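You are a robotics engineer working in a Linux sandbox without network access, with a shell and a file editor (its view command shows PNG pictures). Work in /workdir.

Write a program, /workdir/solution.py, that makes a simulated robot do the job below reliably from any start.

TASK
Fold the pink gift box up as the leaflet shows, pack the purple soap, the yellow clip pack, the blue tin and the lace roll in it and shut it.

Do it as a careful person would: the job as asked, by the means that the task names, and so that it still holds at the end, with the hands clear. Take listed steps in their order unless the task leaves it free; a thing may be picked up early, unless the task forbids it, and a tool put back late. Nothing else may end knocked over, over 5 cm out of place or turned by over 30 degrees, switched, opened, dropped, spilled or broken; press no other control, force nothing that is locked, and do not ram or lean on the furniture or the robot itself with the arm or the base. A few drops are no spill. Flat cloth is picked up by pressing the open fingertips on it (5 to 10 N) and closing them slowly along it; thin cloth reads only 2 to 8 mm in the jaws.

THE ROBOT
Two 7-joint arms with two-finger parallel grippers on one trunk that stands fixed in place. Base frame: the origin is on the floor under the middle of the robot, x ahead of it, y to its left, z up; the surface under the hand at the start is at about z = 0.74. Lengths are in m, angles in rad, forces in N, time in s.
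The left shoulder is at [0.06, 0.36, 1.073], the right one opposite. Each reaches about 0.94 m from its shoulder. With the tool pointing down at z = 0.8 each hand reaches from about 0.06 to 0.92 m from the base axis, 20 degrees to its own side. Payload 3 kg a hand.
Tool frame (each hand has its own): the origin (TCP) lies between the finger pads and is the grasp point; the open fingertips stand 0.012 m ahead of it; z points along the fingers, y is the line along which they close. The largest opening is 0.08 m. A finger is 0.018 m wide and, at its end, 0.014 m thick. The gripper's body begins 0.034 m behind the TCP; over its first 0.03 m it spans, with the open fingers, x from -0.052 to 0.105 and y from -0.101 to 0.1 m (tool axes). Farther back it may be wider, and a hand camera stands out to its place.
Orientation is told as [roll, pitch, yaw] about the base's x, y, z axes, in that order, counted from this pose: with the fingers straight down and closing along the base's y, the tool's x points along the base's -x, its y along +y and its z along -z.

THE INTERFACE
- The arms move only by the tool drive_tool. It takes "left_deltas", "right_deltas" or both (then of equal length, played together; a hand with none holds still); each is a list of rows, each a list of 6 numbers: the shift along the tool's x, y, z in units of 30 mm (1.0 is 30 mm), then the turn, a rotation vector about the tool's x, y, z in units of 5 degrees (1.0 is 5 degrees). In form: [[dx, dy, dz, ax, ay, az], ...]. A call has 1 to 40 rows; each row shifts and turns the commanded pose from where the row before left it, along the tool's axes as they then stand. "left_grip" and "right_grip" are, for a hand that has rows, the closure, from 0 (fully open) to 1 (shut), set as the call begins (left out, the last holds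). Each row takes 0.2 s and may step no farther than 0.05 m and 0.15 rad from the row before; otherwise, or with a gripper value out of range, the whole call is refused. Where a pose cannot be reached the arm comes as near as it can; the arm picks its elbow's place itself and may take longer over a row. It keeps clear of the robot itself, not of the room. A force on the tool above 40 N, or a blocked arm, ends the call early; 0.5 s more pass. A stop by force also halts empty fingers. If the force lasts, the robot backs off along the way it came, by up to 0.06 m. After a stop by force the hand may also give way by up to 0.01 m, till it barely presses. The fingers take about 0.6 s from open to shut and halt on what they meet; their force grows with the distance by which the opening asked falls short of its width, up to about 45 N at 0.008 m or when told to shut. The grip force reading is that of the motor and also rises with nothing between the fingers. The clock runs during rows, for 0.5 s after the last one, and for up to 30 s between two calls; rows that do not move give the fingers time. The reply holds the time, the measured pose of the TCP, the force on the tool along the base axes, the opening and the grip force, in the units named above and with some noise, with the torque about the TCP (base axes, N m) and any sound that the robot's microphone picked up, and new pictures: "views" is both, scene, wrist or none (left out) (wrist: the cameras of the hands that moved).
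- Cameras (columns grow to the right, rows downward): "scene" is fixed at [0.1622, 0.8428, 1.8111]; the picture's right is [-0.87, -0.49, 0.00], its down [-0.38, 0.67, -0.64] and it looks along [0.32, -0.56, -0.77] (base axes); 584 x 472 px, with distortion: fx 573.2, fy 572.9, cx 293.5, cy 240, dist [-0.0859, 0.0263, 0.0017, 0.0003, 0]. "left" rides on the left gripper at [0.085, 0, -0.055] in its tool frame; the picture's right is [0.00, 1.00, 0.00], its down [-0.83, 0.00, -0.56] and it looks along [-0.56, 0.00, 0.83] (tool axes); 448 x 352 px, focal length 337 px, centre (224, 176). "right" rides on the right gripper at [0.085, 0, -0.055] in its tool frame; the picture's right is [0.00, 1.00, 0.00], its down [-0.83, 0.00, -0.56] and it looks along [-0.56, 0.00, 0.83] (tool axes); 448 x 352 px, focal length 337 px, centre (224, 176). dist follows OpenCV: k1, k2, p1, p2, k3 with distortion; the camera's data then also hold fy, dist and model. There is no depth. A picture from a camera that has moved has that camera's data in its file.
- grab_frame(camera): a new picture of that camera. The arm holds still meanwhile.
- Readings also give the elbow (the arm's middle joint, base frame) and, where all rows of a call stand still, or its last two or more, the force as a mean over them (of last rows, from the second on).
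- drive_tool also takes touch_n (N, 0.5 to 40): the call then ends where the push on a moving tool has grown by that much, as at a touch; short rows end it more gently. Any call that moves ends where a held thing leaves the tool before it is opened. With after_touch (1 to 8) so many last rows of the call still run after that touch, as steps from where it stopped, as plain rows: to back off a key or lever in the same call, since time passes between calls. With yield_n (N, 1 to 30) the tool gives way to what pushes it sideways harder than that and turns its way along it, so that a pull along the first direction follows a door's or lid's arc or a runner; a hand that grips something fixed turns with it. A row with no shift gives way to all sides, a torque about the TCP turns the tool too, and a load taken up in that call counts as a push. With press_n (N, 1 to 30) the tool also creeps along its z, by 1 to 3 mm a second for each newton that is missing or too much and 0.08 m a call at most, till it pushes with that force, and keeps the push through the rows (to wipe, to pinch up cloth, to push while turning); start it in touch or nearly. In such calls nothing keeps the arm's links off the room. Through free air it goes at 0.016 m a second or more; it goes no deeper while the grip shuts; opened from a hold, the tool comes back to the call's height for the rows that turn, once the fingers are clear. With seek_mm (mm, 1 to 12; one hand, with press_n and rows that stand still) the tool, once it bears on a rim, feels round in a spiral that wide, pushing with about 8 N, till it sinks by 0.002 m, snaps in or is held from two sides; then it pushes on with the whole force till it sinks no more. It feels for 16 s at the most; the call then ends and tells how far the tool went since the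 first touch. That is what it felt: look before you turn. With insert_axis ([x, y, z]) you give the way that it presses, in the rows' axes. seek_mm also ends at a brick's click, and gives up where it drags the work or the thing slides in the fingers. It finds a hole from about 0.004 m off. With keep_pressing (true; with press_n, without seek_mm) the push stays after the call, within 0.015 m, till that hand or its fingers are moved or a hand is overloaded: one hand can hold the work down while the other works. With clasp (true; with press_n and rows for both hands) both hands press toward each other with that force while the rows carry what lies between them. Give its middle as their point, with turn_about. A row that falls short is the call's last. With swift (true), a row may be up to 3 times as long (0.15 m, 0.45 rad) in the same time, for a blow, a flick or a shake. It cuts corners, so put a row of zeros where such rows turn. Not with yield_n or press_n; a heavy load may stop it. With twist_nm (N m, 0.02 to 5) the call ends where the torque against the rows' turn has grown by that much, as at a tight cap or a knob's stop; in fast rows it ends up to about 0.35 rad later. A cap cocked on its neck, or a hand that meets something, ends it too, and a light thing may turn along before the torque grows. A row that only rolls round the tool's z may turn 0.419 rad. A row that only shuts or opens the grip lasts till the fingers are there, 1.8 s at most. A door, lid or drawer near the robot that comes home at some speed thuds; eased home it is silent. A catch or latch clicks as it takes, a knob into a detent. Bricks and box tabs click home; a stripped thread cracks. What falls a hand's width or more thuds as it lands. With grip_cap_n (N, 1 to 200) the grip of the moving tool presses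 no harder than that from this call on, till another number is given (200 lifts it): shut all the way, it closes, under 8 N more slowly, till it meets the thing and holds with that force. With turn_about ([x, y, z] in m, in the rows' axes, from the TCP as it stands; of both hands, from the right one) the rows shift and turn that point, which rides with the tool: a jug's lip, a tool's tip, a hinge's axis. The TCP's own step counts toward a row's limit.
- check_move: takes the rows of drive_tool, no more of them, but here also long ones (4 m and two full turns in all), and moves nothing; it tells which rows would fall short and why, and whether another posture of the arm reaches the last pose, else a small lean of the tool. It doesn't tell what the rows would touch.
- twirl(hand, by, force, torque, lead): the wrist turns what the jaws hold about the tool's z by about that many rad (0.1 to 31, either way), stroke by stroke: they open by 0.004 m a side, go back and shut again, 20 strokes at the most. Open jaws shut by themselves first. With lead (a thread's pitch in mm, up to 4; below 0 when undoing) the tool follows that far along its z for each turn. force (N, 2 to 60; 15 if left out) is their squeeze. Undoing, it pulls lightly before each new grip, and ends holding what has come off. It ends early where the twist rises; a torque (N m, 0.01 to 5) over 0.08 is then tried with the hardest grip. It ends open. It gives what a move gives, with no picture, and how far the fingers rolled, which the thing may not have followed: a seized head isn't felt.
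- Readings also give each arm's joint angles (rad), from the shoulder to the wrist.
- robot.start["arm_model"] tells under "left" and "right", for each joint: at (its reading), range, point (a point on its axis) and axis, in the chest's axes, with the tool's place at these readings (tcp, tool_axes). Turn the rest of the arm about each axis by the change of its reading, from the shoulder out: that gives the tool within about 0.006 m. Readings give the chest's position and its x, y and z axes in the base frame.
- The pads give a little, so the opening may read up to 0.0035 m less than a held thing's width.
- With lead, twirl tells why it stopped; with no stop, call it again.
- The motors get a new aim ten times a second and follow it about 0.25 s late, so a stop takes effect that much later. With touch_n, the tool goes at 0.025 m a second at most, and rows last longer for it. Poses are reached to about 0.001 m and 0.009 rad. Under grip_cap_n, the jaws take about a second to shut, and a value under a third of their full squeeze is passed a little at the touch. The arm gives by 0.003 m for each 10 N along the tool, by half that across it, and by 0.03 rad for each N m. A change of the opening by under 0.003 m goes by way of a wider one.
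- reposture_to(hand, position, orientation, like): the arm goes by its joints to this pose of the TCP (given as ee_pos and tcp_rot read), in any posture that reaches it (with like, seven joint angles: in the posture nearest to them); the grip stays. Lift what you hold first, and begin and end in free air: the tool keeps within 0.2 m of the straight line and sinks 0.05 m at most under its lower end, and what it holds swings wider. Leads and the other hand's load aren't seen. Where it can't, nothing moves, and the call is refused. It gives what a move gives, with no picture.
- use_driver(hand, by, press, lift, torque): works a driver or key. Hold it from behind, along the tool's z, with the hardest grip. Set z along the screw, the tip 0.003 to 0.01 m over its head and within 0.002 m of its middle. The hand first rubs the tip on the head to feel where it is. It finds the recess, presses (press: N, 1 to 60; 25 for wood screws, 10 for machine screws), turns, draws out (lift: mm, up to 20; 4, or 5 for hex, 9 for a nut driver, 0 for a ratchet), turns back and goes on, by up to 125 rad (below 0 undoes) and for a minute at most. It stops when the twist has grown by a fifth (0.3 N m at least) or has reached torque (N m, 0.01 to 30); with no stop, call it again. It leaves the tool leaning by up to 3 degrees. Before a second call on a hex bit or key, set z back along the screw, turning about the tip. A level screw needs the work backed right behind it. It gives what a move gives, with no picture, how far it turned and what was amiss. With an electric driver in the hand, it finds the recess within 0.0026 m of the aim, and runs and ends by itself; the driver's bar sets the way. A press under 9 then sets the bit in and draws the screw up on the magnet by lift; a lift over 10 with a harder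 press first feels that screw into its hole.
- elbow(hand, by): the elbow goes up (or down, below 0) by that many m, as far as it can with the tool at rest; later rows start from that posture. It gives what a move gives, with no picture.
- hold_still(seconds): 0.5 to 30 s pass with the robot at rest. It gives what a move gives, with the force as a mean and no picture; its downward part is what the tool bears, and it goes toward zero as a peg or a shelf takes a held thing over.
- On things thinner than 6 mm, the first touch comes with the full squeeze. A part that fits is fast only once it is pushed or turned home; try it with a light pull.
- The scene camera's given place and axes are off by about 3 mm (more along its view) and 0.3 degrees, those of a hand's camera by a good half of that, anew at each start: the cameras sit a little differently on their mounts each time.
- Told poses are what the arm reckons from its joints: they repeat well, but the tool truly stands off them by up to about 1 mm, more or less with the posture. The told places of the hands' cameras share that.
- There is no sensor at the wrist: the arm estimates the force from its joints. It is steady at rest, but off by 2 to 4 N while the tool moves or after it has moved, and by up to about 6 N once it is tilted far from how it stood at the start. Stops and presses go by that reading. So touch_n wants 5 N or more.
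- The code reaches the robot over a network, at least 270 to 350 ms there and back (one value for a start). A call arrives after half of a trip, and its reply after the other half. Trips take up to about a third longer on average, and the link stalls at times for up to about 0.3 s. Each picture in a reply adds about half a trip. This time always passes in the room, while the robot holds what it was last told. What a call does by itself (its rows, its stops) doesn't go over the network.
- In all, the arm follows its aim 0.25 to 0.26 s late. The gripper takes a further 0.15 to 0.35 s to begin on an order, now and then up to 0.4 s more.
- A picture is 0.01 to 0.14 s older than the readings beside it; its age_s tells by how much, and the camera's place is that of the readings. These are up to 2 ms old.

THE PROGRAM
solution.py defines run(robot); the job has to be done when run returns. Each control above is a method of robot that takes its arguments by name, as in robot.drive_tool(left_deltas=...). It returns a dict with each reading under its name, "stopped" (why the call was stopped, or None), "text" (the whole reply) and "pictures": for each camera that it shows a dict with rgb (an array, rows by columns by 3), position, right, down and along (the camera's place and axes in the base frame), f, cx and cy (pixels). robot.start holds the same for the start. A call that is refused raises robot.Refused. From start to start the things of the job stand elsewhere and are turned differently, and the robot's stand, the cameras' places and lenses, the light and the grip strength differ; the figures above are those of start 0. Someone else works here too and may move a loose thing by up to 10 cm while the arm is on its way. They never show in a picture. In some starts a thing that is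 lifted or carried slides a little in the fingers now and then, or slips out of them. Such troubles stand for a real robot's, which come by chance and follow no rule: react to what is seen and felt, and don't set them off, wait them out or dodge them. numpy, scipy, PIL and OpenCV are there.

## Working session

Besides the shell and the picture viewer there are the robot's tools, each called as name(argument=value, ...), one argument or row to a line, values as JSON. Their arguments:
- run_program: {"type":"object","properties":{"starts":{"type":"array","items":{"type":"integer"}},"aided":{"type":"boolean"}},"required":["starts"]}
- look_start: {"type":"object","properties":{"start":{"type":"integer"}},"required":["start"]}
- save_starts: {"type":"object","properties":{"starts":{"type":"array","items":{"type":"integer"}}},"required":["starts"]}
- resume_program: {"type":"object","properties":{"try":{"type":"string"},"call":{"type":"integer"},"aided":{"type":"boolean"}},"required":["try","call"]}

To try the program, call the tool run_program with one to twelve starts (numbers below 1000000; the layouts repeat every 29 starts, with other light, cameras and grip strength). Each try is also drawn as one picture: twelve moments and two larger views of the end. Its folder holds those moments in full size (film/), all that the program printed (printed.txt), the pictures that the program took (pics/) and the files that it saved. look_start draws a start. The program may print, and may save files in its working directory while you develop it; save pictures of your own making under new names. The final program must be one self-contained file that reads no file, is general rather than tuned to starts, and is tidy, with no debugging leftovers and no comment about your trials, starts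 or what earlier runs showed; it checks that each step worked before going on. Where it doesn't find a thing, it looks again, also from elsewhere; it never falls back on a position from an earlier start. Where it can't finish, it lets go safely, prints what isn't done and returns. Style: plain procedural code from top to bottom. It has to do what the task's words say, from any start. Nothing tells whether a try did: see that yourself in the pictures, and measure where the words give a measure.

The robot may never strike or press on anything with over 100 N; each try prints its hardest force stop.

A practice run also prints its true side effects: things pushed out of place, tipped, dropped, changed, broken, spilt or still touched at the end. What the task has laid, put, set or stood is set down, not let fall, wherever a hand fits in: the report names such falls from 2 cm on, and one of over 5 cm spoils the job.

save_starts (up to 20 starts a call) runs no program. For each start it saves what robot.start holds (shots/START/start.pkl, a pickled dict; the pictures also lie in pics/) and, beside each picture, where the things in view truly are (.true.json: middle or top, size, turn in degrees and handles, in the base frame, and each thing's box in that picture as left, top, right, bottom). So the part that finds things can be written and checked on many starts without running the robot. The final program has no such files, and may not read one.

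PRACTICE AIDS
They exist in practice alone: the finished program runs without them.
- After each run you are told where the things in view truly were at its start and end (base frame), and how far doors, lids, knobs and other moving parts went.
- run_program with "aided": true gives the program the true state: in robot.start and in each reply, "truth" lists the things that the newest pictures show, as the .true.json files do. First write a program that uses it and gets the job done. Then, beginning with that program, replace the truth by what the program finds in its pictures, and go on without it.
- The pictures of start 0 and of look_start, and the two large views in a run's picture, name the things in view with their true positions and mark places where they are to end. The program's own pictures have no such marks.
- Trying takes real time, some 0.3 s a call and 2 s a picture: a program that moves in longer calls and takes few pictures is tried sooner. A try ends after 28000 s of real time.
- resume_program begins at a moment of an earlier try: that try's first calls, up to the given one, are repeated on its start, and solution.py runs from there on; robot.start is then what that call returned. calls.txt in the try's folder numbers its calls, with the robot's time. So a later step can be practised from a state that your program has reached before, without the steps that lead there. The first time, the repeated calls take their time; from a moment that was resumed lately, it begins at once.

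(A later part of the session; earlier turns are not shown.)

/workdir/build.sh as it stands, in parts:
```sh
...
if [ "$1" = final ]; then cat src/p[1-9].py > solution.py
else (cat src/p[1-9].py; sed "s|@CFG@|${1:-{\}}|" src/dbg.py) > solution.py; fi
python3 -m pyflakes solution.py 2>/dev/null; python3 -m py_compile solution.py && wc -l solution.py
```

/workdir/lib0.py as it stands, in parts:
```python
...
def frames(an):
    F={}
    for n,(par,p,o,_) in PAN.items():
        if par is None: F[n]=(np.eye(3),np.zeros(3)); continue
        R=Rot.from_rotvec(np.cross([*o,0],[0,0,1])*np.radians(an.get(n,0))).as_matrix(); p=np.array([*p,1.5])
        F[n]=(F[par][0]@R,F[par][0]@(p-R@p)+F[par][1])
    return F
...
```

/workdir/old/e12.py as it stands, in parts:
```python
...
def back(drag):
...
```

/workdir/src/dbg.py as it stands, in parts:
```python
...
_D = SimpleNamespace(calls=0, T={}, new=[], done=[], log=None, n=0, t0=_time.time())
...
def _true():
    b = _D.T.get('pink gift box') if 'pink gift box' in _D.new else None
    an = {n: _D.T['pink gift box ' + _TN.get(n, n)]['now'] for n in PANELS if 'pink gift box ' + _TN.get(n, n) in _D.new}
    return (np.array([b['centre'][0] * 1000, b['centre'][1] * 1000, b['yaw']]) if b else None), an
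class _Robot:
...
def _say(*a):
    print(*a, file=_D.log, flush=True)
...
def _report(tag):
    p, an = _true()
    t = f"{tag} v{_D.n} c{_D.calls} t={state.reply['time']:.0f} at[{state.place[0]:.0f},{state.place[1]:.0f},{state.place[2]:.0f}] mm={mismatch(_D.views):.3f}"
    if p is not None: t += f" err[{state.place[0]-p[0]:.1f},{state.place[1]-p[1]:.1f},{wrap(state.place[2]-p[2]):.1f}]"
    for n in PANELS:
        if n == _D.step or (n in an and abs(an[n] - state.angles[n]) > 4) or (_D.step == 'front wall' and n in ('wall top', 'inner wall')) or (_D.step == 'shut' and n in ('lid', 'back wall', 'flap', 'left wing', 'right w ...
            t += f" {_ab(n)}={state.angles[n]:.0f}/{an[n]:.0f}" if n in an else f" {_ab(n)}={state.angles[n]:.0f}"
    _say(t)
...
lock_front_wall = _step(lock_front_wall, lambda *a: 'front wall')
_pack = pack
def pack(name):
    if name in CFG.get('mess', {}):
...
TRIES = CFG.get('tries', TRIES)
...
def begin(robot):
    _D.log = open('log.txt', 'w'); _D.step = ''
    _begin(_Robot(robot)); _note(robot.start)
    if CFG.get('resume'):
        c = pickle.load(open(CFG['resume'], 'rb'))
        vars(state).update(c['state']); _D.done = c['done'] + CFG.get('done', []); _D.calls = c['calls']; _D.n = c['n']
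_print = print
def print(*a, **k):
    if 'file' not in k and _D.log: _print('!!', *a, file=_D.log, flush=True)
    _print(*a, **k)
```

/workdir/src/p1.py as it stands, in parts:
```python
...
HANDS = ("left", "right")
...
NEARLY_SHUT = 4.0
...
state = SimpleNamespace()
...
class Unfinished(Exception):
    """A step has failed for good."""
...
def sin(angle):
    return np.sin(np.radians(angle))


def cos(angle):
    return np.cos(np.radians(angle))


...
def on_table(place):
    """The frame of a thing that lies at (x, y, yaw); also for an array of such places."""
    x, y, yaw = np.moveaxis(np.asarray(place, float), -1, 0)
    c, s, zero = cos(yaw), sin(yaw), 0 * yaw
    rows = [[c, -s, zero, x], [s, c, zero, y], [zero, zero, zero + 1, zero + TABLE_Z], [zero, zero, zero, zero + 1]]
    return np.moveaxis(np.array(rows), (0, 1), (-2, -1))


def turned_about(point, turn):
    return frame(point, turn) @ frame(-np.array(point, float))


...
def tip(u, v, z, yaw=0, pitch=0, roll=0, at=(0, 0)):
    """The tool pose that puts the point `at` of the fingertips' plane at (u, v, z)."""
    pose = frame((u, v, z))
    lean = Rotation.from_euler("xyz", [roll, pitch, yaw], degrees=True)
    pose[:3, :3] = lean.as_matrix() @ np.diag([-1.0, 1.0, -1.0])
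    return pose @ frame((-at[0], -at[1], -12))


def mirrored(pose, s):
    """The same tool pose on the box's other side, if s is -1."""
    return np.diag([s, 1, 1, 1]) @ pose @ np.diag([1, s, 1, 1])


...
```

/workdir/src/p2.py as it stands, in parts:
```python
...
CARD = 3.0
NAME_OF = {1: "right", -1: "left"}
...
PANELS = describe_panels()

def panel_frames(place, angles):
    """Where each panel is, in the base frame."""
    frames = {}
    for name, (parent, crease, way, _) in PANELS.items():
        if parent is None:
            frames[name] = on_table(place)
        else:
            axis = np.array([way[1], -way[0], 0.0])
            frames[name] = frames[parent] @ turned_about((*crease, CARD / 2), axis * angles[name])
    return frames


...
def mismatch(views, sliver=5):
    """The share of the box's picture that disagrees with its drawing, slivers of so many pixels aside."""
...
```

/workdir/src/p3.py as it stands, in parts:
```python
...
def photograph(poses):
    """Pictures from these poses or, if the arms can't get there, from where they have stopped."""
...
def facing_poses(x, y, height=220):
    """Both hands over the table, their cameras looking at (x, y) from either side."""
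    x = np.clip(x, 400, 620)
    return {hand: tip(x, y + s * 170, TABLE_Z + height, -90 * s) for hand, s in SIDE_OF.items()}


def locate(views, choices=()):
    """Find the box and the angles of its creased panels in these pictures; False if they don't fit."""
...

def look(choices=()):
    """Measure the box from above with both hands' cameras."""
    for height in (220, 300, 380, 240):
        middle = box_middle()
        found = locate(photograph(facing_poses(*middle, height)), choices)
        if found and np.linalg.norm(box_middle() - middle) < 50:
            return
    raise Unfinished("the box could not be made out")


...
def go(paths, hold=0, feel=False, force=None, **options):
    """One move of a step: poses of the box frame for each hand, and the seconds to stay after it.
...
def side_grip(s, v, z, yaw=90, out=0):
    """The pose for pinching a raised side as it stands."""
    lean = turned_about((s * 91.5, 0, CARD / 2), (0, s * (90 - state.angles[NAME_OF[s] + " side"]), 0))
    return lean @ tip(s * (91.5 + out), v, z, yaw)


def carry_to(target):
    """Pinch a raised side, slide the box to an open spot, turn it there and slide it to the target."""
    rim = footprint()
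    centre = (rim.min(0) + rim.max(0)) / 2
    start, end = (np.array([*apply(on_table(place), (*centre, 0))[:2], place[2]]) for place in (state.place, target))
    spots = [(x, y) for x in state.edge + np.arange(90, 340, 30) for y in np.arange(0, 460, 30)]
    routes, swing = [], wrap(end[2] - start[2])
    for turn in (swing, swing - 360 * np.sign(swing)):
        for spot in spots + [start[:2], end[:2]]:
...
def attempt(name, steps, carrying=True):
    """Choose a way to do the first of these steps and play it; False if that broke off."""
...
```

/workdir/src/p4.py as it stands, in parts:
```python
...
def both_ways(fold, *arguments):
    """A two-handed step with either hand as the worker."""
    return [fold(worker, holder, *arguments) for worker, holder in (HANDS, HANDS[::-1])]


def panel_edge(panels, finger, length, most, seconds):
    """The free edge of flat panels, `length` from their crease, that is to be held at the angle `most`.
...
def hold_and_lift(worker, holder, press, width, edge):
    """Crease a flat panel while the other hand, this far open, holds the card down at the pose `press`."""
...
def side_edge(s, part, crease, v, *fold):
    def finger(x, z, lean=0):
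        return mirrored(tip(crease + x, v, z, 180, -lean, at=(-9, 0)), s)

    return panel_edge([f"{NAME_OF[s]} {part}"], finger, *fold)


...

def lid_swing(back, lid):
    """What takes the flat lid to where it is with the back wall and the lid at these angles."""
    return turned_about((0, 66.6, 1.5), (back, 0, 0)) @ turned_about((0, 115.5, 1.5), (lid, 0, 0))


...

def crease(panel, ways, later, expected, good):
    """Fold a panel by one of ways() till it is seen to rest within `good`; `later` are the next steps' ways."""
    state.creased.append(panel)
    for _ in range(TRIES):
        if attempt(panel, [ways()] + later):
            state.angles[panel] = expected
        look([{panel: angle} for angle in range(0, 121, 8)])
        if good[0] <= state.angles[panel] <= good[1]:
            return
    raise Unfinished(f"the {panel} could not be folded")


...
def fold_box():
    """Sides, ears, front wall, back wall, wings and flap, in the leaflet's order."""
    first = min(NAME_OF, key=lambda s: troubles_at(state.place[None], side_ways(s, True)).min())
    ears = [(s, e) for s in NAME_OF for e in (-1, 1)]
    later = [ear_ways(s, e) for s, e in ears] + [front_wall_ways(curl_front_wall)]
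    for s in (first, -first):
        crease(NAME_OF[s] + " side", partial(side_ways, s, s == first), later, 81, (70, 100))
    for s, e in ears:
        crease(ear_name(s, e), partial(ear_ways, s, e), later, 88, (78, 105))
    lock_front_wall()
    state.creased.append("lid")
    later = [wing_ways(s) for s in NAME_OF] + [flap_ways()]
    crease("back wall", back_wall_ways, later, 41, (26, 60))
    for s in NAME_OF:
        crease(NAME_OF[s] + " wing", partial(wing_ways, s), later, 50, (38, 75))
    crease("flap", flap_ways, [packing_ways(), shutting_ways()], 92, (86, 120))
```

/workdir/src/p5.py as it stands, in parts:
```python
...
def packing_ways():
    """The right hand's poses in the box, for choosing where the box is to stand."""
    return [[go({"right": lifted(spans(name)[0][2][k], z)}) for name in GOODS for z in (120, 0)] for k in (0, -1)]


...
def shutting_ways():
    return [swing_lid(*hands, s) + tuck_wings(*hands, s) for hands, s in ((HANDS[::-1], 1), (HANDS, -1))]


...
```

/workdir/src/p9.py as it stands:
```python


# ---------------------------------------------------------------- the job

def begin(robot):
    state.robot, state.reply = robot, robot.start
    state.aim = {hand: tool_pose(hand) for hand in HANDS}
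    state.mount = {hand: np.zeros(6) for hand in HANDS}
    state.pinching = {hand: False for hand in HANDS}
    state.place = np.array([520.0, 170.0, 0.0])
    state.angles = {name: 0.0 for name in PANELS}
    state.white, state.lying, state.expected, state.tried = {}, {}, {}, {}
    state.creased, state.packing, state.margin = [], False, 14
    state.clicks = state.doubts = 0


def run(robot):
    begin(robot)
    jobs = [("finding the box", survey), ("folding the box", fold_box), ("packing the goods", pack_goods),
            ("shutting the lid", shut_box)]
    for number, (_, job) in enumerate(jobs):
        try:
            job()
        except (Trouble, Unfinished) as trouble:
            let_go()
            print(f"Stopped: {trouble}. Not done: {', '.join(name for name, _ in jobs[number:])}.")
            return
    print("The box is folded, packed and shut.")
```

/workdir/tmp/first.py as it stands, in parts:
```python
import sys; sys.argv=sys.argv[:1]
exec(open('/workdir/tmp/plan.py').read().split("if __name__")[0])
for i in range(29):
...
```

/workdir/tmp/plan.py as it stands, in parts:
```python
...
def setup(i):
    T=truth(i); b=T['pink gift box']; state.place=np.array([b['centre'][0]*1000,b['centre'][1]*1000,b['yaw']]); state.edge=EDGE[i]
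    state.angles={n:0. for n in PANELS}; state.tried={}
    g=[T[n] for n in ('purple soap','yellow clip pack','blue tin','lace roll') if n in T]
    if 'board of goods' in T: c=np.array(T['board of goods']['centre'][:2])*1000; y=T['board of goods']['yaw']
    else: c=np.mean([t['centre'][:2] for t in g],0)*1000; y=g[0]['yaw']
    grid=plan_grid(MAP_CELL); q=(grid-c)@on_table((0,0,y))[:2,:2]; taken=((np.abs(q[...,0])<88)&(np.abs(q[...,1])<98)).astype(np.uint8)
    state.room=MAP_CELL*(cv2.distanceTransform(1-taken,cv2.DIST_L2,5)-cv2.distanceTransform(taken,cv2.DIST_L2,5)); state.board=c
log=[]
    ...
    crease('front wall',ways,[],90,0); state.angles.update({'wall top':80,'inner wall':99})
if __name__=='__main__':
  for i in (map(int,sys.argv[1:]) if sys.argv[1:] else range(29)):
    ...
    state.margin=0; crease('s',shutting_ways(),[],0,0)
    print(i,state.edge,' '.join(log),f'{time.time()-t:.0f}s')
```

```bash
cd /workdir && cut -c1-210 runs/095_start59/log.txt | grep -v CHECK; ls runs/095_start59/pics | tail -12
```

```text
back wall (call 145, real 402)
149 t=438 l[-91.8 -46.3  79.8] F[-3  0  1] o40 q3=115 r[ 221.3 -212.2  260. ] F[-1  2  0] o80
150 t=441 l[-90.9 -10.   27.6] F[-2 -1  2] o40 q3=127 | RS=89 LS=90 box[-0.9 -0.9] -0
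152 t=443 l[-91.1  -9.9  27.8] F[-2 -1  1] o3 q3=127/41 | RS=89 LS=90 box[ 0.5 -0.6] -0
154 t=451 l[-91.9  92.8  79.5] F[1 2 3] o3 q3=138/41 | BW=88 L=2 RS=89 LS=90 box[-0.3 65.7] -0
156 t=459 l[-92.   92.8  79.4] F[2 2 3] o3 q3=138/41 r[ 221.3 -212.2  260.1] F[0 1 0] o80
157 t=466 l[-91.6 -10.3  29.2] F[-1  0  0] o3 q3=125/41 | BW=40 RS=89 LS=90 box[-0.4 -0.1] -0
159 t=468 l[-91.7 -10.2  29.2] F[-1  0  1] o34 q3=125 | BW=40 RS=89 LS=90 box[-0.4 -0.1] -0
161 t=471 l[-91.8 -47.2  80.9] F[-1  0  0] o34 q3=113 | BW=40 RS=89 LS=90 box[-0.4 -0.1] -0
163 t=478 l[-142.1  199.2  220.6] F[-1 -1 -1] o80 r[142.1  13.  219.5] F[-1  2  0] o80
  look v21 c163 t=478 at[506,35,-57] mm=0.000 err[0.4,-1.1,0.4] IW=99/95 BW=39
right wing (call 163, real 455)
  carry [ 360.   80. -130.]
167 t=488 l[-92.   -0.   89.8] F[-1  1  1] o40 r[ 288.8 -257.7  259.7] F[-1  2 -1] o80
168 t=490 l[-91.6   0.5  27.8] F[-1 -1  1] o40 | BW=40 LS=90 box[-1.1  0.3] -0
170 t=493 l[-91.9   0.4  27.8] F[-1  0  1] o3/41 | BW=40 LS=90 box[0.3 0.6] -0
172 t=502 l[-144.9   -8.8   28. ] F[0 1 2] o3/41 | BW=40 LS=90 box[-117.6  -96.6] -73
174 t=504 l[-92.4  -0.5  26.9] F[0 0 0] o30 | BW=40 LS=90 box[-0.6  0.8] 0
176 t=506 l[-92.5  -0.8  78.8] F[ 0 -1  0] o30 | BW=40 LS=90 box[-0.6  0.8] 0
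178 t=511 l[-130.1   -2.9  218.7] F[ 0 -1  1] o80 r[130.3 215.8 219.8] F[-2  0  0] o80
  look v23 c178 t=511 at[360,81,-130] mm=0.000 err[-0.6,1.0,0.4] IW=99/95 RW=0/0
182 t=519 l[-43.2 137.7 123.4] F[0 1 0] o4 r[153.2 197.4 149.9] F[-2  0  0] o3
183 t=524 l[-43.7 201.2  13.7] F[-1  0  1] o4 | BW=39 RS=89 LS=90 box[ 0.5 16.7] -0
185 t=527 l[-43.5 202.1   5.7] F[ 0 -6 18] o4 | BW=39 RS=89 LS=90 box[ 0.5 16.7] -0
187 t=530 l[-43.5 202.1   5.6] F[-1 -6 24] o4 | BW=39 RS=89 LS=90 box[ 0.5 16.7] -0
189 t=532 l[-43.5 202.1   5.6] F[-3 -1 24] o4 | BW=39 RS=89 LS=90 box[ 0.5 16.7] -0
191 t=534 l[-43.5 202.1   5.5] F[-4  0 26] o4 | BW=39 RS=89 LS=90 box[ 0.5 16.7] -0
193 t=537 r[115.5 198.2   6.4] F[-2  1  1] o3 | BW=39 RS=89 LS=90 box[ 0.5 16.7] -0
195 t=539 r[115.6 197.8   3. ] F[0 2 8] o3 | BW=39 RS=89 LS=90 box[ 0.5 16.7] -0
197 t=542 r[141.6 198.1   7.7] F[-3  1  0] o3 | BW=39 RS=89 LS=90 box[ 0.5 16.7] -0
199 t=546 r[137.6 197.5   0.6] F[13 -1  5] o3 | BW=39 RS=89 LS=90 box[ 0.5 16.7] -0
201 t=548 r[137.6 197.4   0.7] F[12  0  3] o3 | BW=39 RS=89 LS=90 box[ 0.5 16.7] -0
203 t=550 r[137.3 197.5   0.8] F[15  0  1] o3 | BW=39 RS=89 LS=90 box[-0.2 17.5] -0
205 t=554 r[129.3 197.2  25.2] F[12  0  3] o3 | BW=39 RS=89 RW=37 LS=90 box[-1.  16.8] -0
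207 t=557 l[-44.2 202.2   5.5] F[-5  0 25] o4 r[129.  197.3  25.4] F[11  0  4] o3
208 t=559 r[142.7 198.6   1.6] F[-3  0  1] o3 | BW=39 RS=89 RW=17 LS=90 box[-1.  16.8] -0
210 t=564 r[ 93.8 198.1  29.3] F[2 0 0] o3 | BW=39 RS=89 RW=96 LS=90 box[-1.  16.8] -0
212 t=567 l[-44.2 202.2   5.5] F[-5  0 25] o4 r[ 93.7 198.   29.3] F[2 0 1] o3
213 t=568 r[130.6 197.8  72.4] F[-2  0  0] o3 | BW=39 RS=89 RW=52 LS=90 box[-1.  16.8] -0
215 t=572 r[153.6 198.4 149.7] F[-2  0 -1] o3 | BW=39 RS=89 RW=52 LS=90 box[-1.  16.8] -0
217 t=577 l[-39.9 133.6 118.8] F[ 0 -1  0] o4 | BW=39 RS=89 RW=52 LS=90 box[ 0.3 15.3] -0
219 t=582 l[-138.9   -1.4  219.9] F[-1 -1 -1] o80 r[124.1 215.5 220.1] F[-2  0 -1] o80
220 t=589 l[-138.6   -2.   299.6] F[ 0 -1  0] o80 r[123.1 216.  299.6] F[-2  0  1] o80
221 t=596 l[-137.8   -1.8  379.6] F[ 0 -1  2] o80 r[124.1 216.  379.7] F[-2  0 -1] o80
222 t=603 l[-138.    -2.8  239.8] F[ 1  0 -1] o80 r[123.2 216.  239.9] F[-2 -1  0] o80
  look v28 c222 t=603 at[361,81,-130] mm=0.091 err[-10.5,9.6,0.1] IW=99/95 RS=74/89 RBE=59/89 RW=51/52 LS=69/90 LBE=43/89
!! Stopped: the box could not be made out. Not done: folding the box, packing the goods, shutting the lid.
260_left.json
260_left.png
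260_right.json
260_right.png
261_left.json
261_left.png
261_right.json
261_right.png
262_left.json
262_left.png
262_right.json
262_right.png
```

View /workdir/runs/095_start59/film.png

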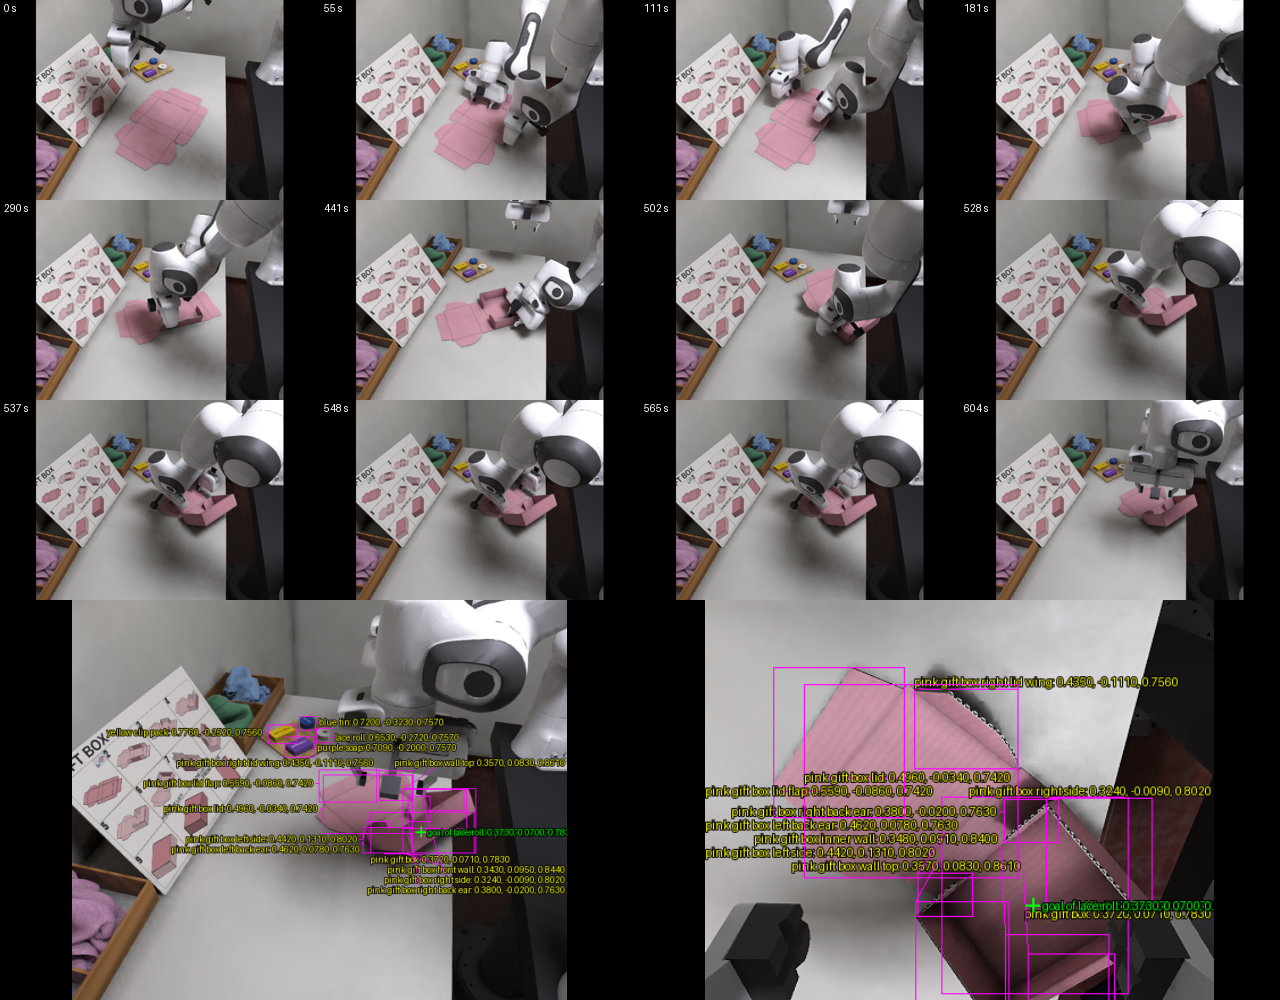

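```bash
cd /workdir && sed -n 300,385p src/p2.py; grep -n "side_grip\|state.angles\b" src/p3.py src/p5.py | head -40
```

```text
        change = np.zeros(len(values))
        for scale in (reach, reach / 2, reach / 4, reach / 4):
            weights = 1 / (1 + ((now + slopes @ change) / scale) ** 2) ** 2
            change = np.linalg.solve(slopes.T * weights @ slopes + np.diag(stiffness),
                                     stiffness * (prior - values) - slopes.T * weights @ now)
        values = values + change
        values[3:3 + len(loose)] = np.maximum(values[3:3 + len(loose)], -1)
        state.place, state.angles, state.mount = unpack(values)


def search(views, yaws, half=95):
    """Put the box where its shadow from each camera best covers the pink, among these yaws."""
    grid = plan_grid(MAP_CELL)
    gains = [from_above(view, np.where(plain_background(view), 2 * view.pink - 1, view.pink - 1) * view.free, grid)
             for view in views]
    best = -np.inf
    for yaw in yaws:
        frames = panel_frames((*state.place[:2], yaw), state.angles)
        score = 0
        for view, gain in zip(views, gains):
            eye, shadow = camera(view)[:3, 3], np.zeros((2 * half + 1,) * 2, np.float32)
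            for name, pose in frames.items():
                rays = apply(pose, outline(name, CARD / 2)) - eye
                ground = eye + rays * (TABLE_Z - eye[2]) / np.minimum(rays[:, 2:], -20)
                fill(shadow, (ground[:, 1::-1] - state.place[1::-1]) / MAP_CELL + half, 1)
            score = score + cv2.filter2D(gain, -1, shadow, borderType=cv2.BORDER_CONSTANT)
        if score.max() > best:
            best, place = score.max(), (*grid[np.unravel_index(score.argmax(), score.shape)], yaw)
    state.place = np.array(place, float)


def scan(views, choices):
    """Take the set of angles, among these and the present ones, that agrees best with the pictures."""
    options = [state.angles] + [dict(state.angles, **choice) for choice in choices]
    state.angles = max(options, key=lambda angles: agreement(views, state.place, angles))


def find_table_edge(views):
    """The x at which the dark floor gives way to the table."""
    grid = plan_grid(2.0)
    rise, count = 0, 0
    for view in views:
        light = from_above(view, np.log(view.rgb[..., 1] + 15), grid)
        free = from_above(view, view.free, grid) > 0.9
        both = free[6:] & free[:-6]
        rise = rise + (np.clip(light[6:] - light[:-6], -0.6, 0.6) * both).sum(1)
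        count = count + both.sum(1)
    rise = cv2.GaussianBlur(rise / (count + 60), (0, 0), 2.0).ravel()
    return grid[3 + rise[:230].argmax(), 0, 0]


# ---------------------------------------------------------------- finding the goods

def good_kind(width, length, height, slot, zone):
    """Its size, its place in the box, where it lies lengthwise along u, and the room that it may take there."""
    return SimpleNamespace(width=width, length=length, height=height, round=width == length, slot=slot, zone=zone)


GOODS = {"purple soap": good_kind(44, 66, 18, (42, 36), ((-2, 9), (85, 65))),
         "yellow clip pack": good_kind(40, 70, 17, (-42, 38), ((-85, 9), (85, 65))),
         "blue tin": good_kind(48, 48, 18, (35, -18), ((7, -47), (85, 65))),
         "lace roll": good_kind(48, 48, 18, (-35, -18), ((-85, -47), (85, 65)))}
BOARD_TOP = 8.0
CORE_RADIUS = 5.5


def circle(radius, z, count=24):
    angles = np.arange(count) * 360 / count
    return np.column_stack([radius * cos(angles), radius * sin(angles), np.full(count, z)])


def good_rim(name, z, inset=0):
    width, length = GOODS[name].width, GOODS[name].length
    if GOODS[name].round:
        return circle(width / 2 - inset, z)
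    return block_corners(((inset - width / 2, width / 2 - inset), (inset - length / 2, length / 2 - inset), (z,)))


def colour_masks(view):
    """Which pixels show each good's colour and the board's; the lace roll is known by its tan core.

    Glare makes a colour paler, but leaves its hue.
    """
    hue, saturation, value = np.moveaxis(cv2.cvtColor(view.rgb, cv2.COLOR_RGB2HSV), 2, 0)

    def coloured(low, high, least):
src/p3.py:7:    frames = panel_frames((0, 0, 0), state.angles if state.packing else state.angles | {"back wall": 0})
src/p3.py:243:def side_grip(s, v, z, yaw=90, out=0):
src/p3.py:245:    lean = turned_about((s * 91.5, 0, CARD / 2), (0, s * (90 - state.angles[NAME_OF[s] + " side"]), 0))
src/p3.py:264:    grips = [(hand, s, yaw) for hand in HANDS for s in NAME_OF if state.angles[NAME_OF[s] + " side"] > 55
src/p3.py:265:             for yaw in ((90, 270) if state.angles["back wall"] < 15 else (90,))]
src/p3.py:268:    costs = np.array([costs + 2 * hand_trouble(hand, boxes @ side_grip(s, 0, 28, yaw)) for hand, s, yaw in grips])
src/p3.py:271:    grip = side_grip(s, 0, 28, yaw)
src/p3.py:272:    perform([go({hand: side_grip(s, 0, 90, yaw)}, openings={hand: 40}), go({hand: grip}, step=20),
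src/p3.py:281:    perform([go({hand: grip}, openings={hand: 30}, rest=2), go({hand: side_grip(s, 0, 80, yaw)}, step=20)], hover=False)
src/p3.py:327:    if number is None and carrying and max(state.angles["left side"], state.angles["right side"]) > 55:
src/p5.py:21:    points = [apply(pose, EDGE_POINTS[name, CARD][0]) for name, pose in panel_frames(state.place, state.angles).items()
src/p5.py:289:    back, lid = state.angles["back wall"], state.angles["back wall"] + state.angles["lid"]
src/p5.py:332:    gap, seen = 40, min(state.angles["back wall"], 90)
src/p5.py:333:    first = min(seen + state.angles["lid"] - 90, 67)
src/p5.py:351:    return min(state.angles[panel] for panel in ("back wall", "left wing", "right wing")) > 76 and state.angles["lid"] > 50
src/p5.py:364:                state.angles.update(shape(89, 92))
src/p5.py:367:            state.angles.update(shape(89, 66))
src/p5.py:370:        if wings_inside() and state.angles["back wall"] > 84 and state.angles["back wall"] + state.angles["lid"] > 177:
```

```bash
cd /workdir && python3 - <<'E'
def sub(f,old,new):
    p=open(f).read(); assert p.count(old)==1,(f,old,p.count(old)); open(f,'w').write(p.replace(old,new))
def between(f,a,b):
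    p=open(f).read(); return p[p.index(a):p.index(b)] if b else p[p.index(a):]
sub('src/p2.py','''def panel_frames(place, angles):
''','''def lid_swing(back, lid=0):
    """What takes the flat lid to where it is with the back wall and the lid at these angles."""
    return turned_about((0, 66.6, 1.5), (back, 0, 0)) @ turned_about((0, 115.5, 1.5), (lid, 0, 0))


def tilt_of(angles):
    """The box rests either on its base or, tipped by the back wall's angle, on that wall and the lid."""
    return angles["back wall"] if angles["tipped"] else 0


def panel_frames(place, angles):
''')
sub('src/p2.py','''            frames[name] = on_table(place)
''','''            frames[name] = on_table(place) @ lid_swing(-tilt_of(angles))
''')
sub('src/p9.py','''    state.angles = {name: 0.0 for name in PANELS}
''','''    state.angles = {name: 0.0 for name in PANELS} | {"tipped": False}
''')
sub('src/p3.py','''def look(choices=()):
''','''def locate_stance(views, choices):
    """Like locate, for a box that may have been left on its base or tipped back."""
    place, angles, results = state.place, state.angles, []
    for tipped in (angles["tipped"], not angles["tipped"]):
        state.place, state.angles = place, angles | {"tipped": tipped}
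        found = locate(views, choices)
        results.append((mismatch(views), found, state.place, state.angles))
        if results[0][0] < 0.01 or state.packing or "back wall" not in state.creased:
            break
    _, found, state.place, state.angles = min(results, key=lambda result: result[0])
    return found


def look(choices=()):
''')
sub('src/p3.py','found = locate(photograph(facing_poses(*middle, height)), choices)','found = locate_stance(photograph(facing_poses(*middle, height)), choices)')
sub('src/p3.py',between('src/p3.py','def side_grip(','def carry_to('),'''def side_grip(s, v, z, yaw=90):
    """The pose for pinching a raised side as it stands."""
    tilt = tilt_of(state.angles)
    lean = turned_about((s * 91.5, 0, CARD / 2), (0, s * (90 - state.angles[NAME_OF[s] + " side"]), 0))
    return lid_swing(-tilt) @ lean @ tip(s * 91.5, v, z, yaw, -min(tilt, 35))


''')
sub('src/p4.py',between('src/p4.py','def lid_swing(','def crease('),'''def rock_box(hand, s, v, stops):
    """Pinch a side at v and rock the box about the back wall's crease, to each stop: a tilt and the seconds there."""
    def wall(tilt, z=28):
        return mirrored(lid_swing(-tilt) @ tip(91.5, v - 0.7 * (z - 28), z, 90, -35), s)

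    tilt = tilt_of(state.angles)
    moves = [go({hand: wall(tilt, 80)}, openings={hand: 40}), go({hand: wall(tilt)}, step=20),
             go({hand: wall(tilt)}, openings={hand: 0}, rest=4)]
    for end, seconds in stops:
        tilts = np.linspace(tilt, end, 2 + int(abs(end - tilt) / 3))
        moves.append(go({hand: [wall(a) for a in tilts[1:]]}, hold=seconds))
        tilt = end
    return moves + [go({hand: []}, openings={hand: 34}, rest=3), go({hand: wall(tilt, 80)}, step=20)]


def rocking_ways(*stops):
    return [rock_box(hand, s, v, stops) for v in (-10, 20) for hand in HANDS for s in NAME_OF]


def back_wall_ways():
    """With the box stood on its back, the table folds the back wall against the ears. The box stays tipped."""
    return rocking_ways((91, 8), (41, 0))


def wing_ways(s):
    """The wings get only a light crease: their spring against the sides is what keeps the lid shut."""
    press = mirrored(tip(-52, 202, CARD, 0, -20, at=(9, 0)), s)
    return both_ways(hold_and_lift, press, NEARLY_SHUT, side_edge(s, "wing", 87.5, 198, 40.7, 100, 1))


def fold_flap(worker, holder, s):
    def finger(x, z, lean=0):
        return tip(s * 50, 238.4 + x, z, 270, -lean, at=(-9, 0))

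    press = tip(0, 146, CARD, 90, -10, at=(9, 0))
    return hold_and_lift(worker, holder, press, 60, panel_edge(["flap"], finger, 41.6, 157, 8))


def flap_ways():
    return [fold_flap("left", "right", -1), fold_flap("right", "left", 1)]


def rest_box(tipped, later):
    """Tip the box back onto its lid, or set it on its base, till it is seen to rest so."""
    for _ in range(TRIES):
        if state.angles["tipped"] == tipped:
            return
        if attempt("rocking the box", [rocking_ways((tilt_of(state.angles | {"tipped": tipped}), 0))] + later):
            state.angles["tipped"] = tipped
        look()
    raise Unfinished("the box would not rest on its " + ("lid" if tipped else "base"))


''')
sub('src/p4.py','''    for _ in range(TRIES):
        if attempt(panel, [ways()] + later):
''','''    for _ in range(TRIES):
        if PANELS[panel][0] == "lid":
            rest_box(True, later)
        if attempt(panel, [ways()] + later):
''')
sub('src/p4.py',between('src/p4.py','    state.creased.append("lid")',None),'''    later = [wing_ways(s) for s in NAME_OF] + [flap_ways()]
    state.angles["tipped"] = True
    crease("back wall", back_wall_ways, later, 40, (32, 60))
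    for s in NAME_OF:
        crease(NAME_OF[s] + " wing", partial(wing_ways, s), later, 50, (38, 75))
    crease("flap", flap_ways, [], 92, (86, 120))
    rest_box(False, [packing_ways(), shutting_ways()])
    state.creased.append("lid")
''')
# dev aids
sub('src/dbg.py','''    return (np.array([b['centre'][0] * 1000, b['centre'][1] * 1000, b['yaw']]) if b else None), an''','''    if not b: return None, an
    h = np.clip((b['centre'][2] * 1000 - 741.5) / 66.6, 0, 1); d = 66.6 * (1 - np.sqrt(1 - h * h)); an['tilt'] = np.degrees(np.arcsin(h))
    return np.array([b['centre'][0] * 1000 + d * sin(b['yaw']), b['centre'][1] * 1000 - d * cos(b['yaw']), b['yaw']]), an''')
sub('src/dbg.py','''    for n in PANELS:
        if n == _D.step''','''    if state.angles['tipped'] or an.get('tilt', 0) > 3: t += f" tilt={tilt_of(state.angles):.0f}/{an.get('tilt', -1):.0f}"
    for n in PANELS:
        if n == _D.step''')
sub('src/dbg.py','''vars(state).update(c['state']); _D.done''','''vars(state).update(c['state']); state.angles.setdefault('tipped', False); _D.done''')
sub('src/dbg.py','''_pack = pack
''','''_rest_box = rest_box
def rest_box(tipped, later):
    if state.angles['tipped'] != tipped: _say(f'rest {tipped} (call {_D.calls})')
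    if not tipped: _D.step = 'upright'
    _rest_box(tipped, later)
_pack = pack
''')
E
sed -i 's/state.angles={n:0. for n in PANELS};/state.angles={n:0. for n in PANELS}|{"tipped":False};/' tmp/plan.py
cat > tmp/plan2.py <<'E'
import sys
src=open('/workdir/tmp/plan.py').read()
exec(src[:src.index("if __name__")])
def rest_box(t,later):
    if state.angles['tipped']!=t: crease('up',rocking_ways((0,0)),later,0,0); state.angles['tipped']=t
for i in map(int,sys.argv[1:]):
    setup(i); state.creased=[]; log=[]; state.margin=14; state.packing=False; t=time.time(); fold_box()
    state.margin=54; state.packing=True; crease('p',packing_ways(),[shutting_ways()],0,0)
    state.margin=0; crease('s',shutting_ways(),[],0,0)
    k=max(j for j,x in enumerate(log) if x.startswith('fw'))
    print(i,state.edge,' '.join(log[k:]),f'{time.time()-t:.0f}s',flush=True)
E
seq 0 28 | OMP_NUM_THREADS=1 OPENBLAS_NUM_THREADS=1 xargs -P 2 -n 15 python3 tmp/plan2.py | sort -n
./build.sh '{"resume":"/workdir/runs/093_start59/ck_145.pkl","peek":["flap","upright"],"show":["back wall","lid","tilt","flap"]}'
```

```text
0 300 fw:-3 bw:1w1 [60,220,-120] rw:-5 lw:-4 f:-5w1 [216,100,-70] u:-4 [216,120,-70] p:0 s:2(g32) 3s
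1 300 fw:-6 bw:-0w1 [60,80,-130] rw:-6 lw:-5 f:-5w1 [216,100,-70] u:-4 p:-0 s:-0 4s
2 300 fw:-3 bw:1w1 [60,160,-130] rw:-6 lw:-5 f:-6w1 [216,100,-70] u:-4 p:-0 s:-0 4s
3 250 fw:-6 bw:-1w5 [72,80,-130] rw:-7 lw:-7 f:-7w1 [240,100,-70] u:-4 p:-1 s:15 4s
4 250 fw:-6 bw:-1w5 [60,220,-120] rw:-6 lw:-6 f:-6w1 [240,100,-70] u:-4 p:4 s:15 3s
5 400 fw:-4 [72,160,-120] bw:0w6 rw:-1 lw:-1 f:-1w1 u:-2 p:1 [108,100,-70] s:-1 3s
6 250 fw:-6 bw:-1w5 [72,100,-130] rw:-7 lw:-7 f:-7w1 [240,100,-70] u:-4 p:-1 s:15 4s
7 400 fw:3 [60,320,-130] bw:1w1 rw:-1(g33) lw:-0(g34) f:-2w1 u:-4 [120,180,-60] p:1 [108,120,-70] s:2(g32) 4s
8 250 fw:-5 bw:-1w5 [60,260,-120] rw:-6 lw:-5 f:-6w1 [240,160,-70] u:-2 [84,120,-60] p:-2 [276,160,-60] s:21 4s
9 350 fw:-3 [60,360,-130] bw:-0w5 rw:-2(g31) lw:-1(g32) f:-3w1 u:-4 [192,160,-60] p:1 s:12 3s
10 300 fw:-3 bw:1w1 [60,200,-130] rw:-5 lw:-5 f:-6w1 [216,100,-70] u:-4 p:-0 s:-0 3s
11 300 fw:-3 bw:1w1 [60,140,-130] rw:-6 lw:-5 f:-6w1 [216,100,-70] u:-4 p:-0 s:-0 3s
12 250 fw:-6 bw:-1w5 [60,200,-110] rw:-6 lw:-6 f:-5w1 [240,120,-70] u:-4 [276,160,-60] p:1 [240,100,-70] s:15 3s
13 350 fw:-4 [60,360,-130] bw:-0w5 rw:-2(g31) lw:-1(g32) f:-3w1 u:-4 [168,100,-70] p:-0 s:-0 3s
14 300 fw:-6 bw:-1w1 [60,260,-110] rw:-4 lw:-3 f:-3w1 [240,160,-60] u:-4 [216,200,-60] p:1 [240,140,-60] s:5 4s
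15 350 fw:-6 bw:-1w1 [60,360,-130] rw:-2(g31) lw:-1(g32) f:-3w1 u:-4 [168,200,-60] p:1 [192,140,-60] s:3 4s
16 300 fw:-3 bw:1w1 [60,200,-130] rw:-5 lw:-5 f:-6w1 [216,100,-70] u:-4 p:-0 s:-0 3s
17 350 fw:-4 [60,360,-130] bw:-0w5 rw:-2(g31) lw:-1(g32) f:-3w1 u:-4 [168,100,-70] p:-0 s:-0 3s
18 300 fw:-3 bw:1w1 [60,220,-130] rw:-5 lw:-5 f:-6w1 [216,100,-70] u:-4 p:-0 s:-0 3s
19 250 fw:-6 bw:-1w5 [60,120,-120] rw:-7 lw:-7 f:-6w1 [240,100,-70] u:-4 p:-1 s:15 4s
20 250 fw:-6 bw:-1w5 [60,220,-120] rw:-6 lw:-6 f:-6w1 [240,100,-70] u:-4 [276,160,-60] p:1 [240,100,-70] s:15 5s
21 350 fw:-6 bw:-0w1 [60,120,-130] rw:-4 lw:-4 f:-4w1 [168,100,-70] u:-4 p:-0 s:-0 4s
22 400 fw:-4 [60,320,-130] bw:1w1 rw:-1(g33) lw:-0(g34) f:-2w1 u:-4 [108,100,-70] p:-0 s:-1 3s
23 350 fw:-6 bw:-1w5 [60,160,-130] rw:-4 lw:-3 f:-4w1 [168,100,-70] u:-4 p:-0 s:-0 3s
24 350 fw:-4 [60,360,-130] bw:-0w5 rw:-2(g31) lw:-1(g32) f:-3w1 u:-4 [168,100,-70] p:-0 s:-0 4s
25 300 fw:10 [108,360,-130] bw:-0w5 rw:-2(g31) lw:-1(g32) f:-3w1 u:-4 [240,180,-60] p:1 [216,120,-70] s:2(g32) 4s
26 300 fw:-5 bw:-1w1 [60,240,-130] rw:-5 lw:-4 f:-6w1 [228,100,-70] u:-4 [240,140,-60] p:1 s:5 4s
27 300 fw:-5 bw:-1w1 [60,300,-130] rw:-5 lw:-4 f:-5w1 [216,120,-70] u:-4 [216,160,-70] p:1 [216,100,-70] s:-0 4s
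28 250 fw:-6 bw:-1w5 [60,240,-120] rw:-6 lw:-6 f:-6w1 [240,100,-70] u:-4 [276,160,-60] p:1 [240,100,-70] s:15 4s
1973 solution.py
```

resume_program(
  try="093_start59",
  call=145,
  aided=true,
)

```text
start 59: the program ran to its end; ended at 1129 s after 254 calls; force stops 0; side effects: none; picture: runs/096_start59/film.png
truly, at the start (base frame, m): pink gift box middle [0.549, 0.064, 0.741], turned -19.0 degrees; purple soap middle [0.709, -0.2, 0.757], turned -38.0 degrees; pink gift box inside top [0.55, 0.065, 0.743], turned -19.0 degrees; yellow clip pack middle [0.776, -0.252, 0.756], turned -38.0 degrees; blue tin middle [0.72, -0.323, 0.757], turned -38.0 degrees; lace roll middle [0.653, -0.272, 0.757], turned -38.0 degrees; pink gift box right back ear middle [0.688, 0.111, 0.741], turned to 0.0 degrees (shut 90.0, open 0.0); pink gift box right lid wing middle [0.708, 0.199, 0.741], turned to 0.0 degrees (shut 90.0, open 0.0); pink gift box back wall middle [0.579, 0.15, 0.741], turned to -0.0 degrees (shut 90.0, open 0.0); pink gift box lid middle [0.607, 0.231, 0.741], turned to -0.0 degrees (shut 90.0, open 0.0); pink gift box right side middle [0.659, 0.025, 0.741], turned to 0.0 degrees (shut 90.0, open 0.0); box leaflet middle [0.918, 0.103, 0.873], turned -94.0 degrees; pink gift box lid flap middle [0.634, 0.308, 0.741], turned to 0.0 degrees (shut 90.0, open 0.0); pink gift box left lid wing middle [0.509, 0.268, 0.741], turned to 0.0 degrees (shut 90.0, open 0.0); pink gift box left back ear middle [0.469, 0.188, 0.741], turned to 0.0 degrees (shut 90.0, open 0.0); pink gift box right front ear middle [0.628, -0.062, 0.741], turned to -0.0 degrees (shut 90.0, open 0.0)
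truly, at the end (base frame, m): pink gift box middle [0.479, 0.083, 0.741], turned -69.0 degrees; pink gift box left lid wing middle [0.45, 0.166, 0.772], turned to 87.8 degrees (shut 90.0, open 0.0); pink gift box right lid wing middle [0.512, 0.001, 0.772], turned to 87.7 degrees (shut 90.0, open 0.0); pink gift box right side middle [0.512, -0.003, 0.766], turned to 89.2 degrees (shut 90.0, open 0.0); pink gift box left side middle [0.447, 0.169, 0.766], turned to 89.6 degrees (shut 90.0, open 0.0); pink gift box left back ear middle [0.516, 0.165, 0.766], turned to 90.8 degrees (shut 90.0, open 0.0); pink gift box right front ear middle [0.442, 0.002, 0.766], turned to 89.6 degrees (shut 90.0, open 0.0); pink gift box wall top middle [0.42, 0.061, 0.791], turned to 84.5 degrees (shut 90.0, open 0.0); pink gift box lid middle [0.484, 0.085, 0.79], turned to 90.0 degrees (shut 90.0, open 0.0); pink gift box lid flap middle [0.427, 0.063, 0.769], turned to 91.9 degrees (shut 90.0, open 0.0); pink gift box inner wall middle [0.424, 0.062, 0.767], turned to 94.6 degrees (shut 90.0, open 0.0); pink gift box front wall middle [0.417, 0.059, 0.766], turned to 89.4 degrees (shut 90.0, open 0.0); pink gift box back wall middle [0.542, 0.106, 0.766], turned to 90.5 degrees (shut 90.0, open 0.0); board of goods middle [0.716, -0.26, 0.744], turned -38.0 degrees
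truly, parts that move: pink gift box right back ear turns from 90 (shut) to 0 (open) degrees: 0 at the start, 0 to 90.2 on the way, 90 at the end; pink gift box right lid wing turns from 90 (shut) to 0 (open) degrees: 0 at the start, -0.1 to 97.8 on the way, 87.7 at the end; pink gift box back wall turns from 90 (shut) to 0 (open) degrees: -0 at the start, -0 to 90.5 on the way, 90.5 at the end; pink gift box lid turns from 90 (shut) to 0 (open) degrees: -0 at the start, -0.2 to 90 on the way, 90 at the end; pink gift box right side turns from 90 (shut) to 0 (open) degrees: 0 at the start, 0 to 89.2 on the way, 89.2 at the end; pink gift box lid flap turns from 90 (shut) to 0 (open) degrees: 0 at the start, 0 to 154.3 on the way, 91.9 at the end; pink gift box left lid wing turns from 90 (shut) to 0 (open) degrees: 0 at the start, 0 to 96.1 on the way, 87.8 at the end; pink gift box left back ear turns from 90 (shut) to 0 (open) degrees: 0 at the start, 0 to 90.8 on the way, 90.8 at the end
The box is folded, packed and shut.
```

```bash
cd /workdir
awk '/^back wall/,/^purple soap/' runs/096_start59/log.txt | grep -v CHECK | cut -c1-170 | awk '/^flap/{f=1} /^rest/{f=1} f||!/^[0-9]/'
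```

```text
back wall (call 145, real 4)
  look v21 c160 t=479 at[507,36,-57] mm=0.000 err[1.4,0.1,0.1] tilt=42/42 IW=99/95 BW=42/42
right wing (call 160, real 53)
  carry [ 360.   80. -130.]
  look v23 c170 t=507 at[360,81,-130] mm=0.000 err[0.9,-0.1,0.0] tilt=42/42 IW=99/95 RW=1/0
  look v25 c196 t=568 at[359,81,-130] mm=0.000 err[1.0,0.1,0.1] tilt=42/42 IW=99/95 RW=52/52
left wing (call 196, real 134)
  look v27 c216 t=616 at[359,81,-130] mm=0.000 err[0.9,-0.5,-0.0] tilt=42/42 IW=99/95 LW=52/51
flap (call 216, real 179)
220 t=624 l[  0.  154.8  76.5] F[ 1 -1  0] o60 r[ 50.5 305.1  75. ] F[-2  0  0] o4
221 t=626 l[  0.2 155.5  11.7] F[0 0 0] o60 | BW=42 T=42 box[ 0.2 -1. ] 0
223 t=630 l[ -0.3 155.2   4.4] F[-1 -5 17] o60 | BW=42 T=42 box[ 0.9 -0.4] 0
225 t=632 l[ -0.3 155.4   4.2] F[-1 -8 26] o60 | BW=42 T=42 box[ 0.9 -0.4] 0
227 t=634 l[ -0.3 155.4   4.3] F[ 0 -6 26] o60 | BW=42 T=42 box[ 0.9 -0.4] 0
229 t=637 r[ 50.1 267.    6.8] F[-3  0  1] o4 | BW=42 T=42 box[ 0.9 -0.4] 0
231 t=640 r[ 49.9 266.6   3. ] F[0 0 7] o4 | BW=42 T=42 box[ 0.9 -0.4] 0
233 t=642 r[ 50.4 292.6   7.8] F[-1 -1  0] o4 | BW=42 T=42 box[ 0.9 -0.4] 0
235 t=646 r[ 50.1 288.1   1.6] F[-2 12 -1] o4 | BW=42 LF=1 T=42 box[ 0.9 -0.4] 0
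237 t=648 r[ 50.2 288.1   1.6] F[ 0 14 -1] o4 | BW=42 LF=1 T=42 box[ 0.9 -0.4] 0
239 t=652 r[ 49.9 280.6  24.9] F[ 1 13  0] o4 | BW=42 LF=34 T=42 box[ 0.9 -0.4] 0
241 t=655 l[ -0.3 155.4   4.2] F[ 0 -6 26] o60 r[ 49.7 280.4  25.2] F[ 1 12  1] o4
242 t=657 r[ 50.  294.    2.3] F[-2  1  1] o4 | BW=42 LF=15 T=42 box[ 0.9 -0.4] 0
244 t=665 r[ 49.9 217.4  13.4] F[-3  2  3] o4 | BW=42 LF=154 T=42 box[ 0.9 -0.4] 0
246 t=674 l[ -0.1 155.7   4.3] F[ 0 -5 25] o60 r[ 50.  217.5  13.3] F[-4  1  3] o4
247 t=677 r[ 50.5 259.   72.6] F[-3  0 -2] o4 | BW=42 LF=92 T=42 box[ 0.9 -0.4] 0
249 t=679 l[ -1.  154.2  73.1] F[ 0 -3  0] o60 | BW=42 LF=92 T=42 box[ 0.2 -1. ] 0
251 t=684 l[-130.6  -23.   220.6] F[ 0 -1  0] o80 r[130.5 195.8 219.9] F[-2  1 -1] o80
  look v29 c251 t=684 at[359,81,-130] mm=0.000 err[0.8,-0.6,-0.1] tilt=42/42 IW=99/95 LF=92/92
rest False (call 251)
  carry [516. 100. -70.]
255 t=693 l[-92.2  75.4 111.3] F[ 0 -2  0] o40 r[258.5 337.3 260. ] F[-2 -1 -2] o80
256 t=695 l[-91.8  34.   65.8] F[-1 -1  2] o40 | BW=42 T=42 box[ 0.1 -1. ] 0
258 t=698 l[-92.   34.   65.3] F[-1 -1  2] o3/41 | BW=42 T=42 box[ 0.1 -1. ] 0
260 t=704 l[-192.    45.2   66.1] F[0 0 2] o3/41 | BW=42 T=42 box[-116.4  107.5] 60
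262 t=707 l[-92.7  34.8  66.2] F[-1  0  2] o30 | BW=41 T=41 box[-1.4  0.3] -0
264 t=709 l[-93.1  69.6 104.5] F[-1  0  0] o30 | BW=41 T=41 box[-1.4  0.3] -0
266 t=715 l[-160.9  144.3  220. ] F[-2  1  0] o80 r[159.4  28.3 220.4] F[ 0  2 -2] o80
  look v31 c266 t=715 at[517,101,-70] mm=0.000 err[0.9,-0.8,0.2] tilt=41/41 IW=99/95
270 t=724 l[-91.2  34.3 135.5] F[-1  1  1] o40 r[ 286.4 -176.9  259.9] F[-2  2 -1] o80
271 t=726 l[-91.   26.7  72.2] F[0 0 2] o40 | BW=41 LF=92 T=41 box[-1.  -0.6] -0
273 t=729 l[-91.2  26.9  72.4] F[0 0 2] o3/41 | BW=41 LF=92 T=41 box[ 0.2 -0. ] -0
275 t=734 l[-91.2 -10.6  29.5] F[-2 -4 14] o3/40 | BW=41 box[ 0.7 -0. ] 1
277 t=736 l[-91.5 -10.2  27.2] F[-2 -1  3] o34 | BW=41 box[ 1.3 -1.3] -0
279 t=739 l[-91.5 -47.6  78.8] F[-1  1  1] o34 | BW=41 box[ 1.3 -1.3] -0
281 t=746 l[-160.3  143.8  219.9] F[ 0  0 -2] o80 q3=-127 r[159.   26.5 220.4] F[ 0  3 -1] o80
282 UNWIND left [ 134.  -10. -127.  127.  -10.   48.  -76.] [ 10.   6.  -4. 127.   1.  47. -84.] None t=750
284 t=753 l[-160.   144.6  219.9] F[-1 -1  1] o80 r[159.1  27.1 220.1] F[-1  1  0] o80
  look v33 c284 t=753 at[516,99,-70] mm=0.000 err[0.2,0.1,0.3]
purple soap (call 285, real 329)
```

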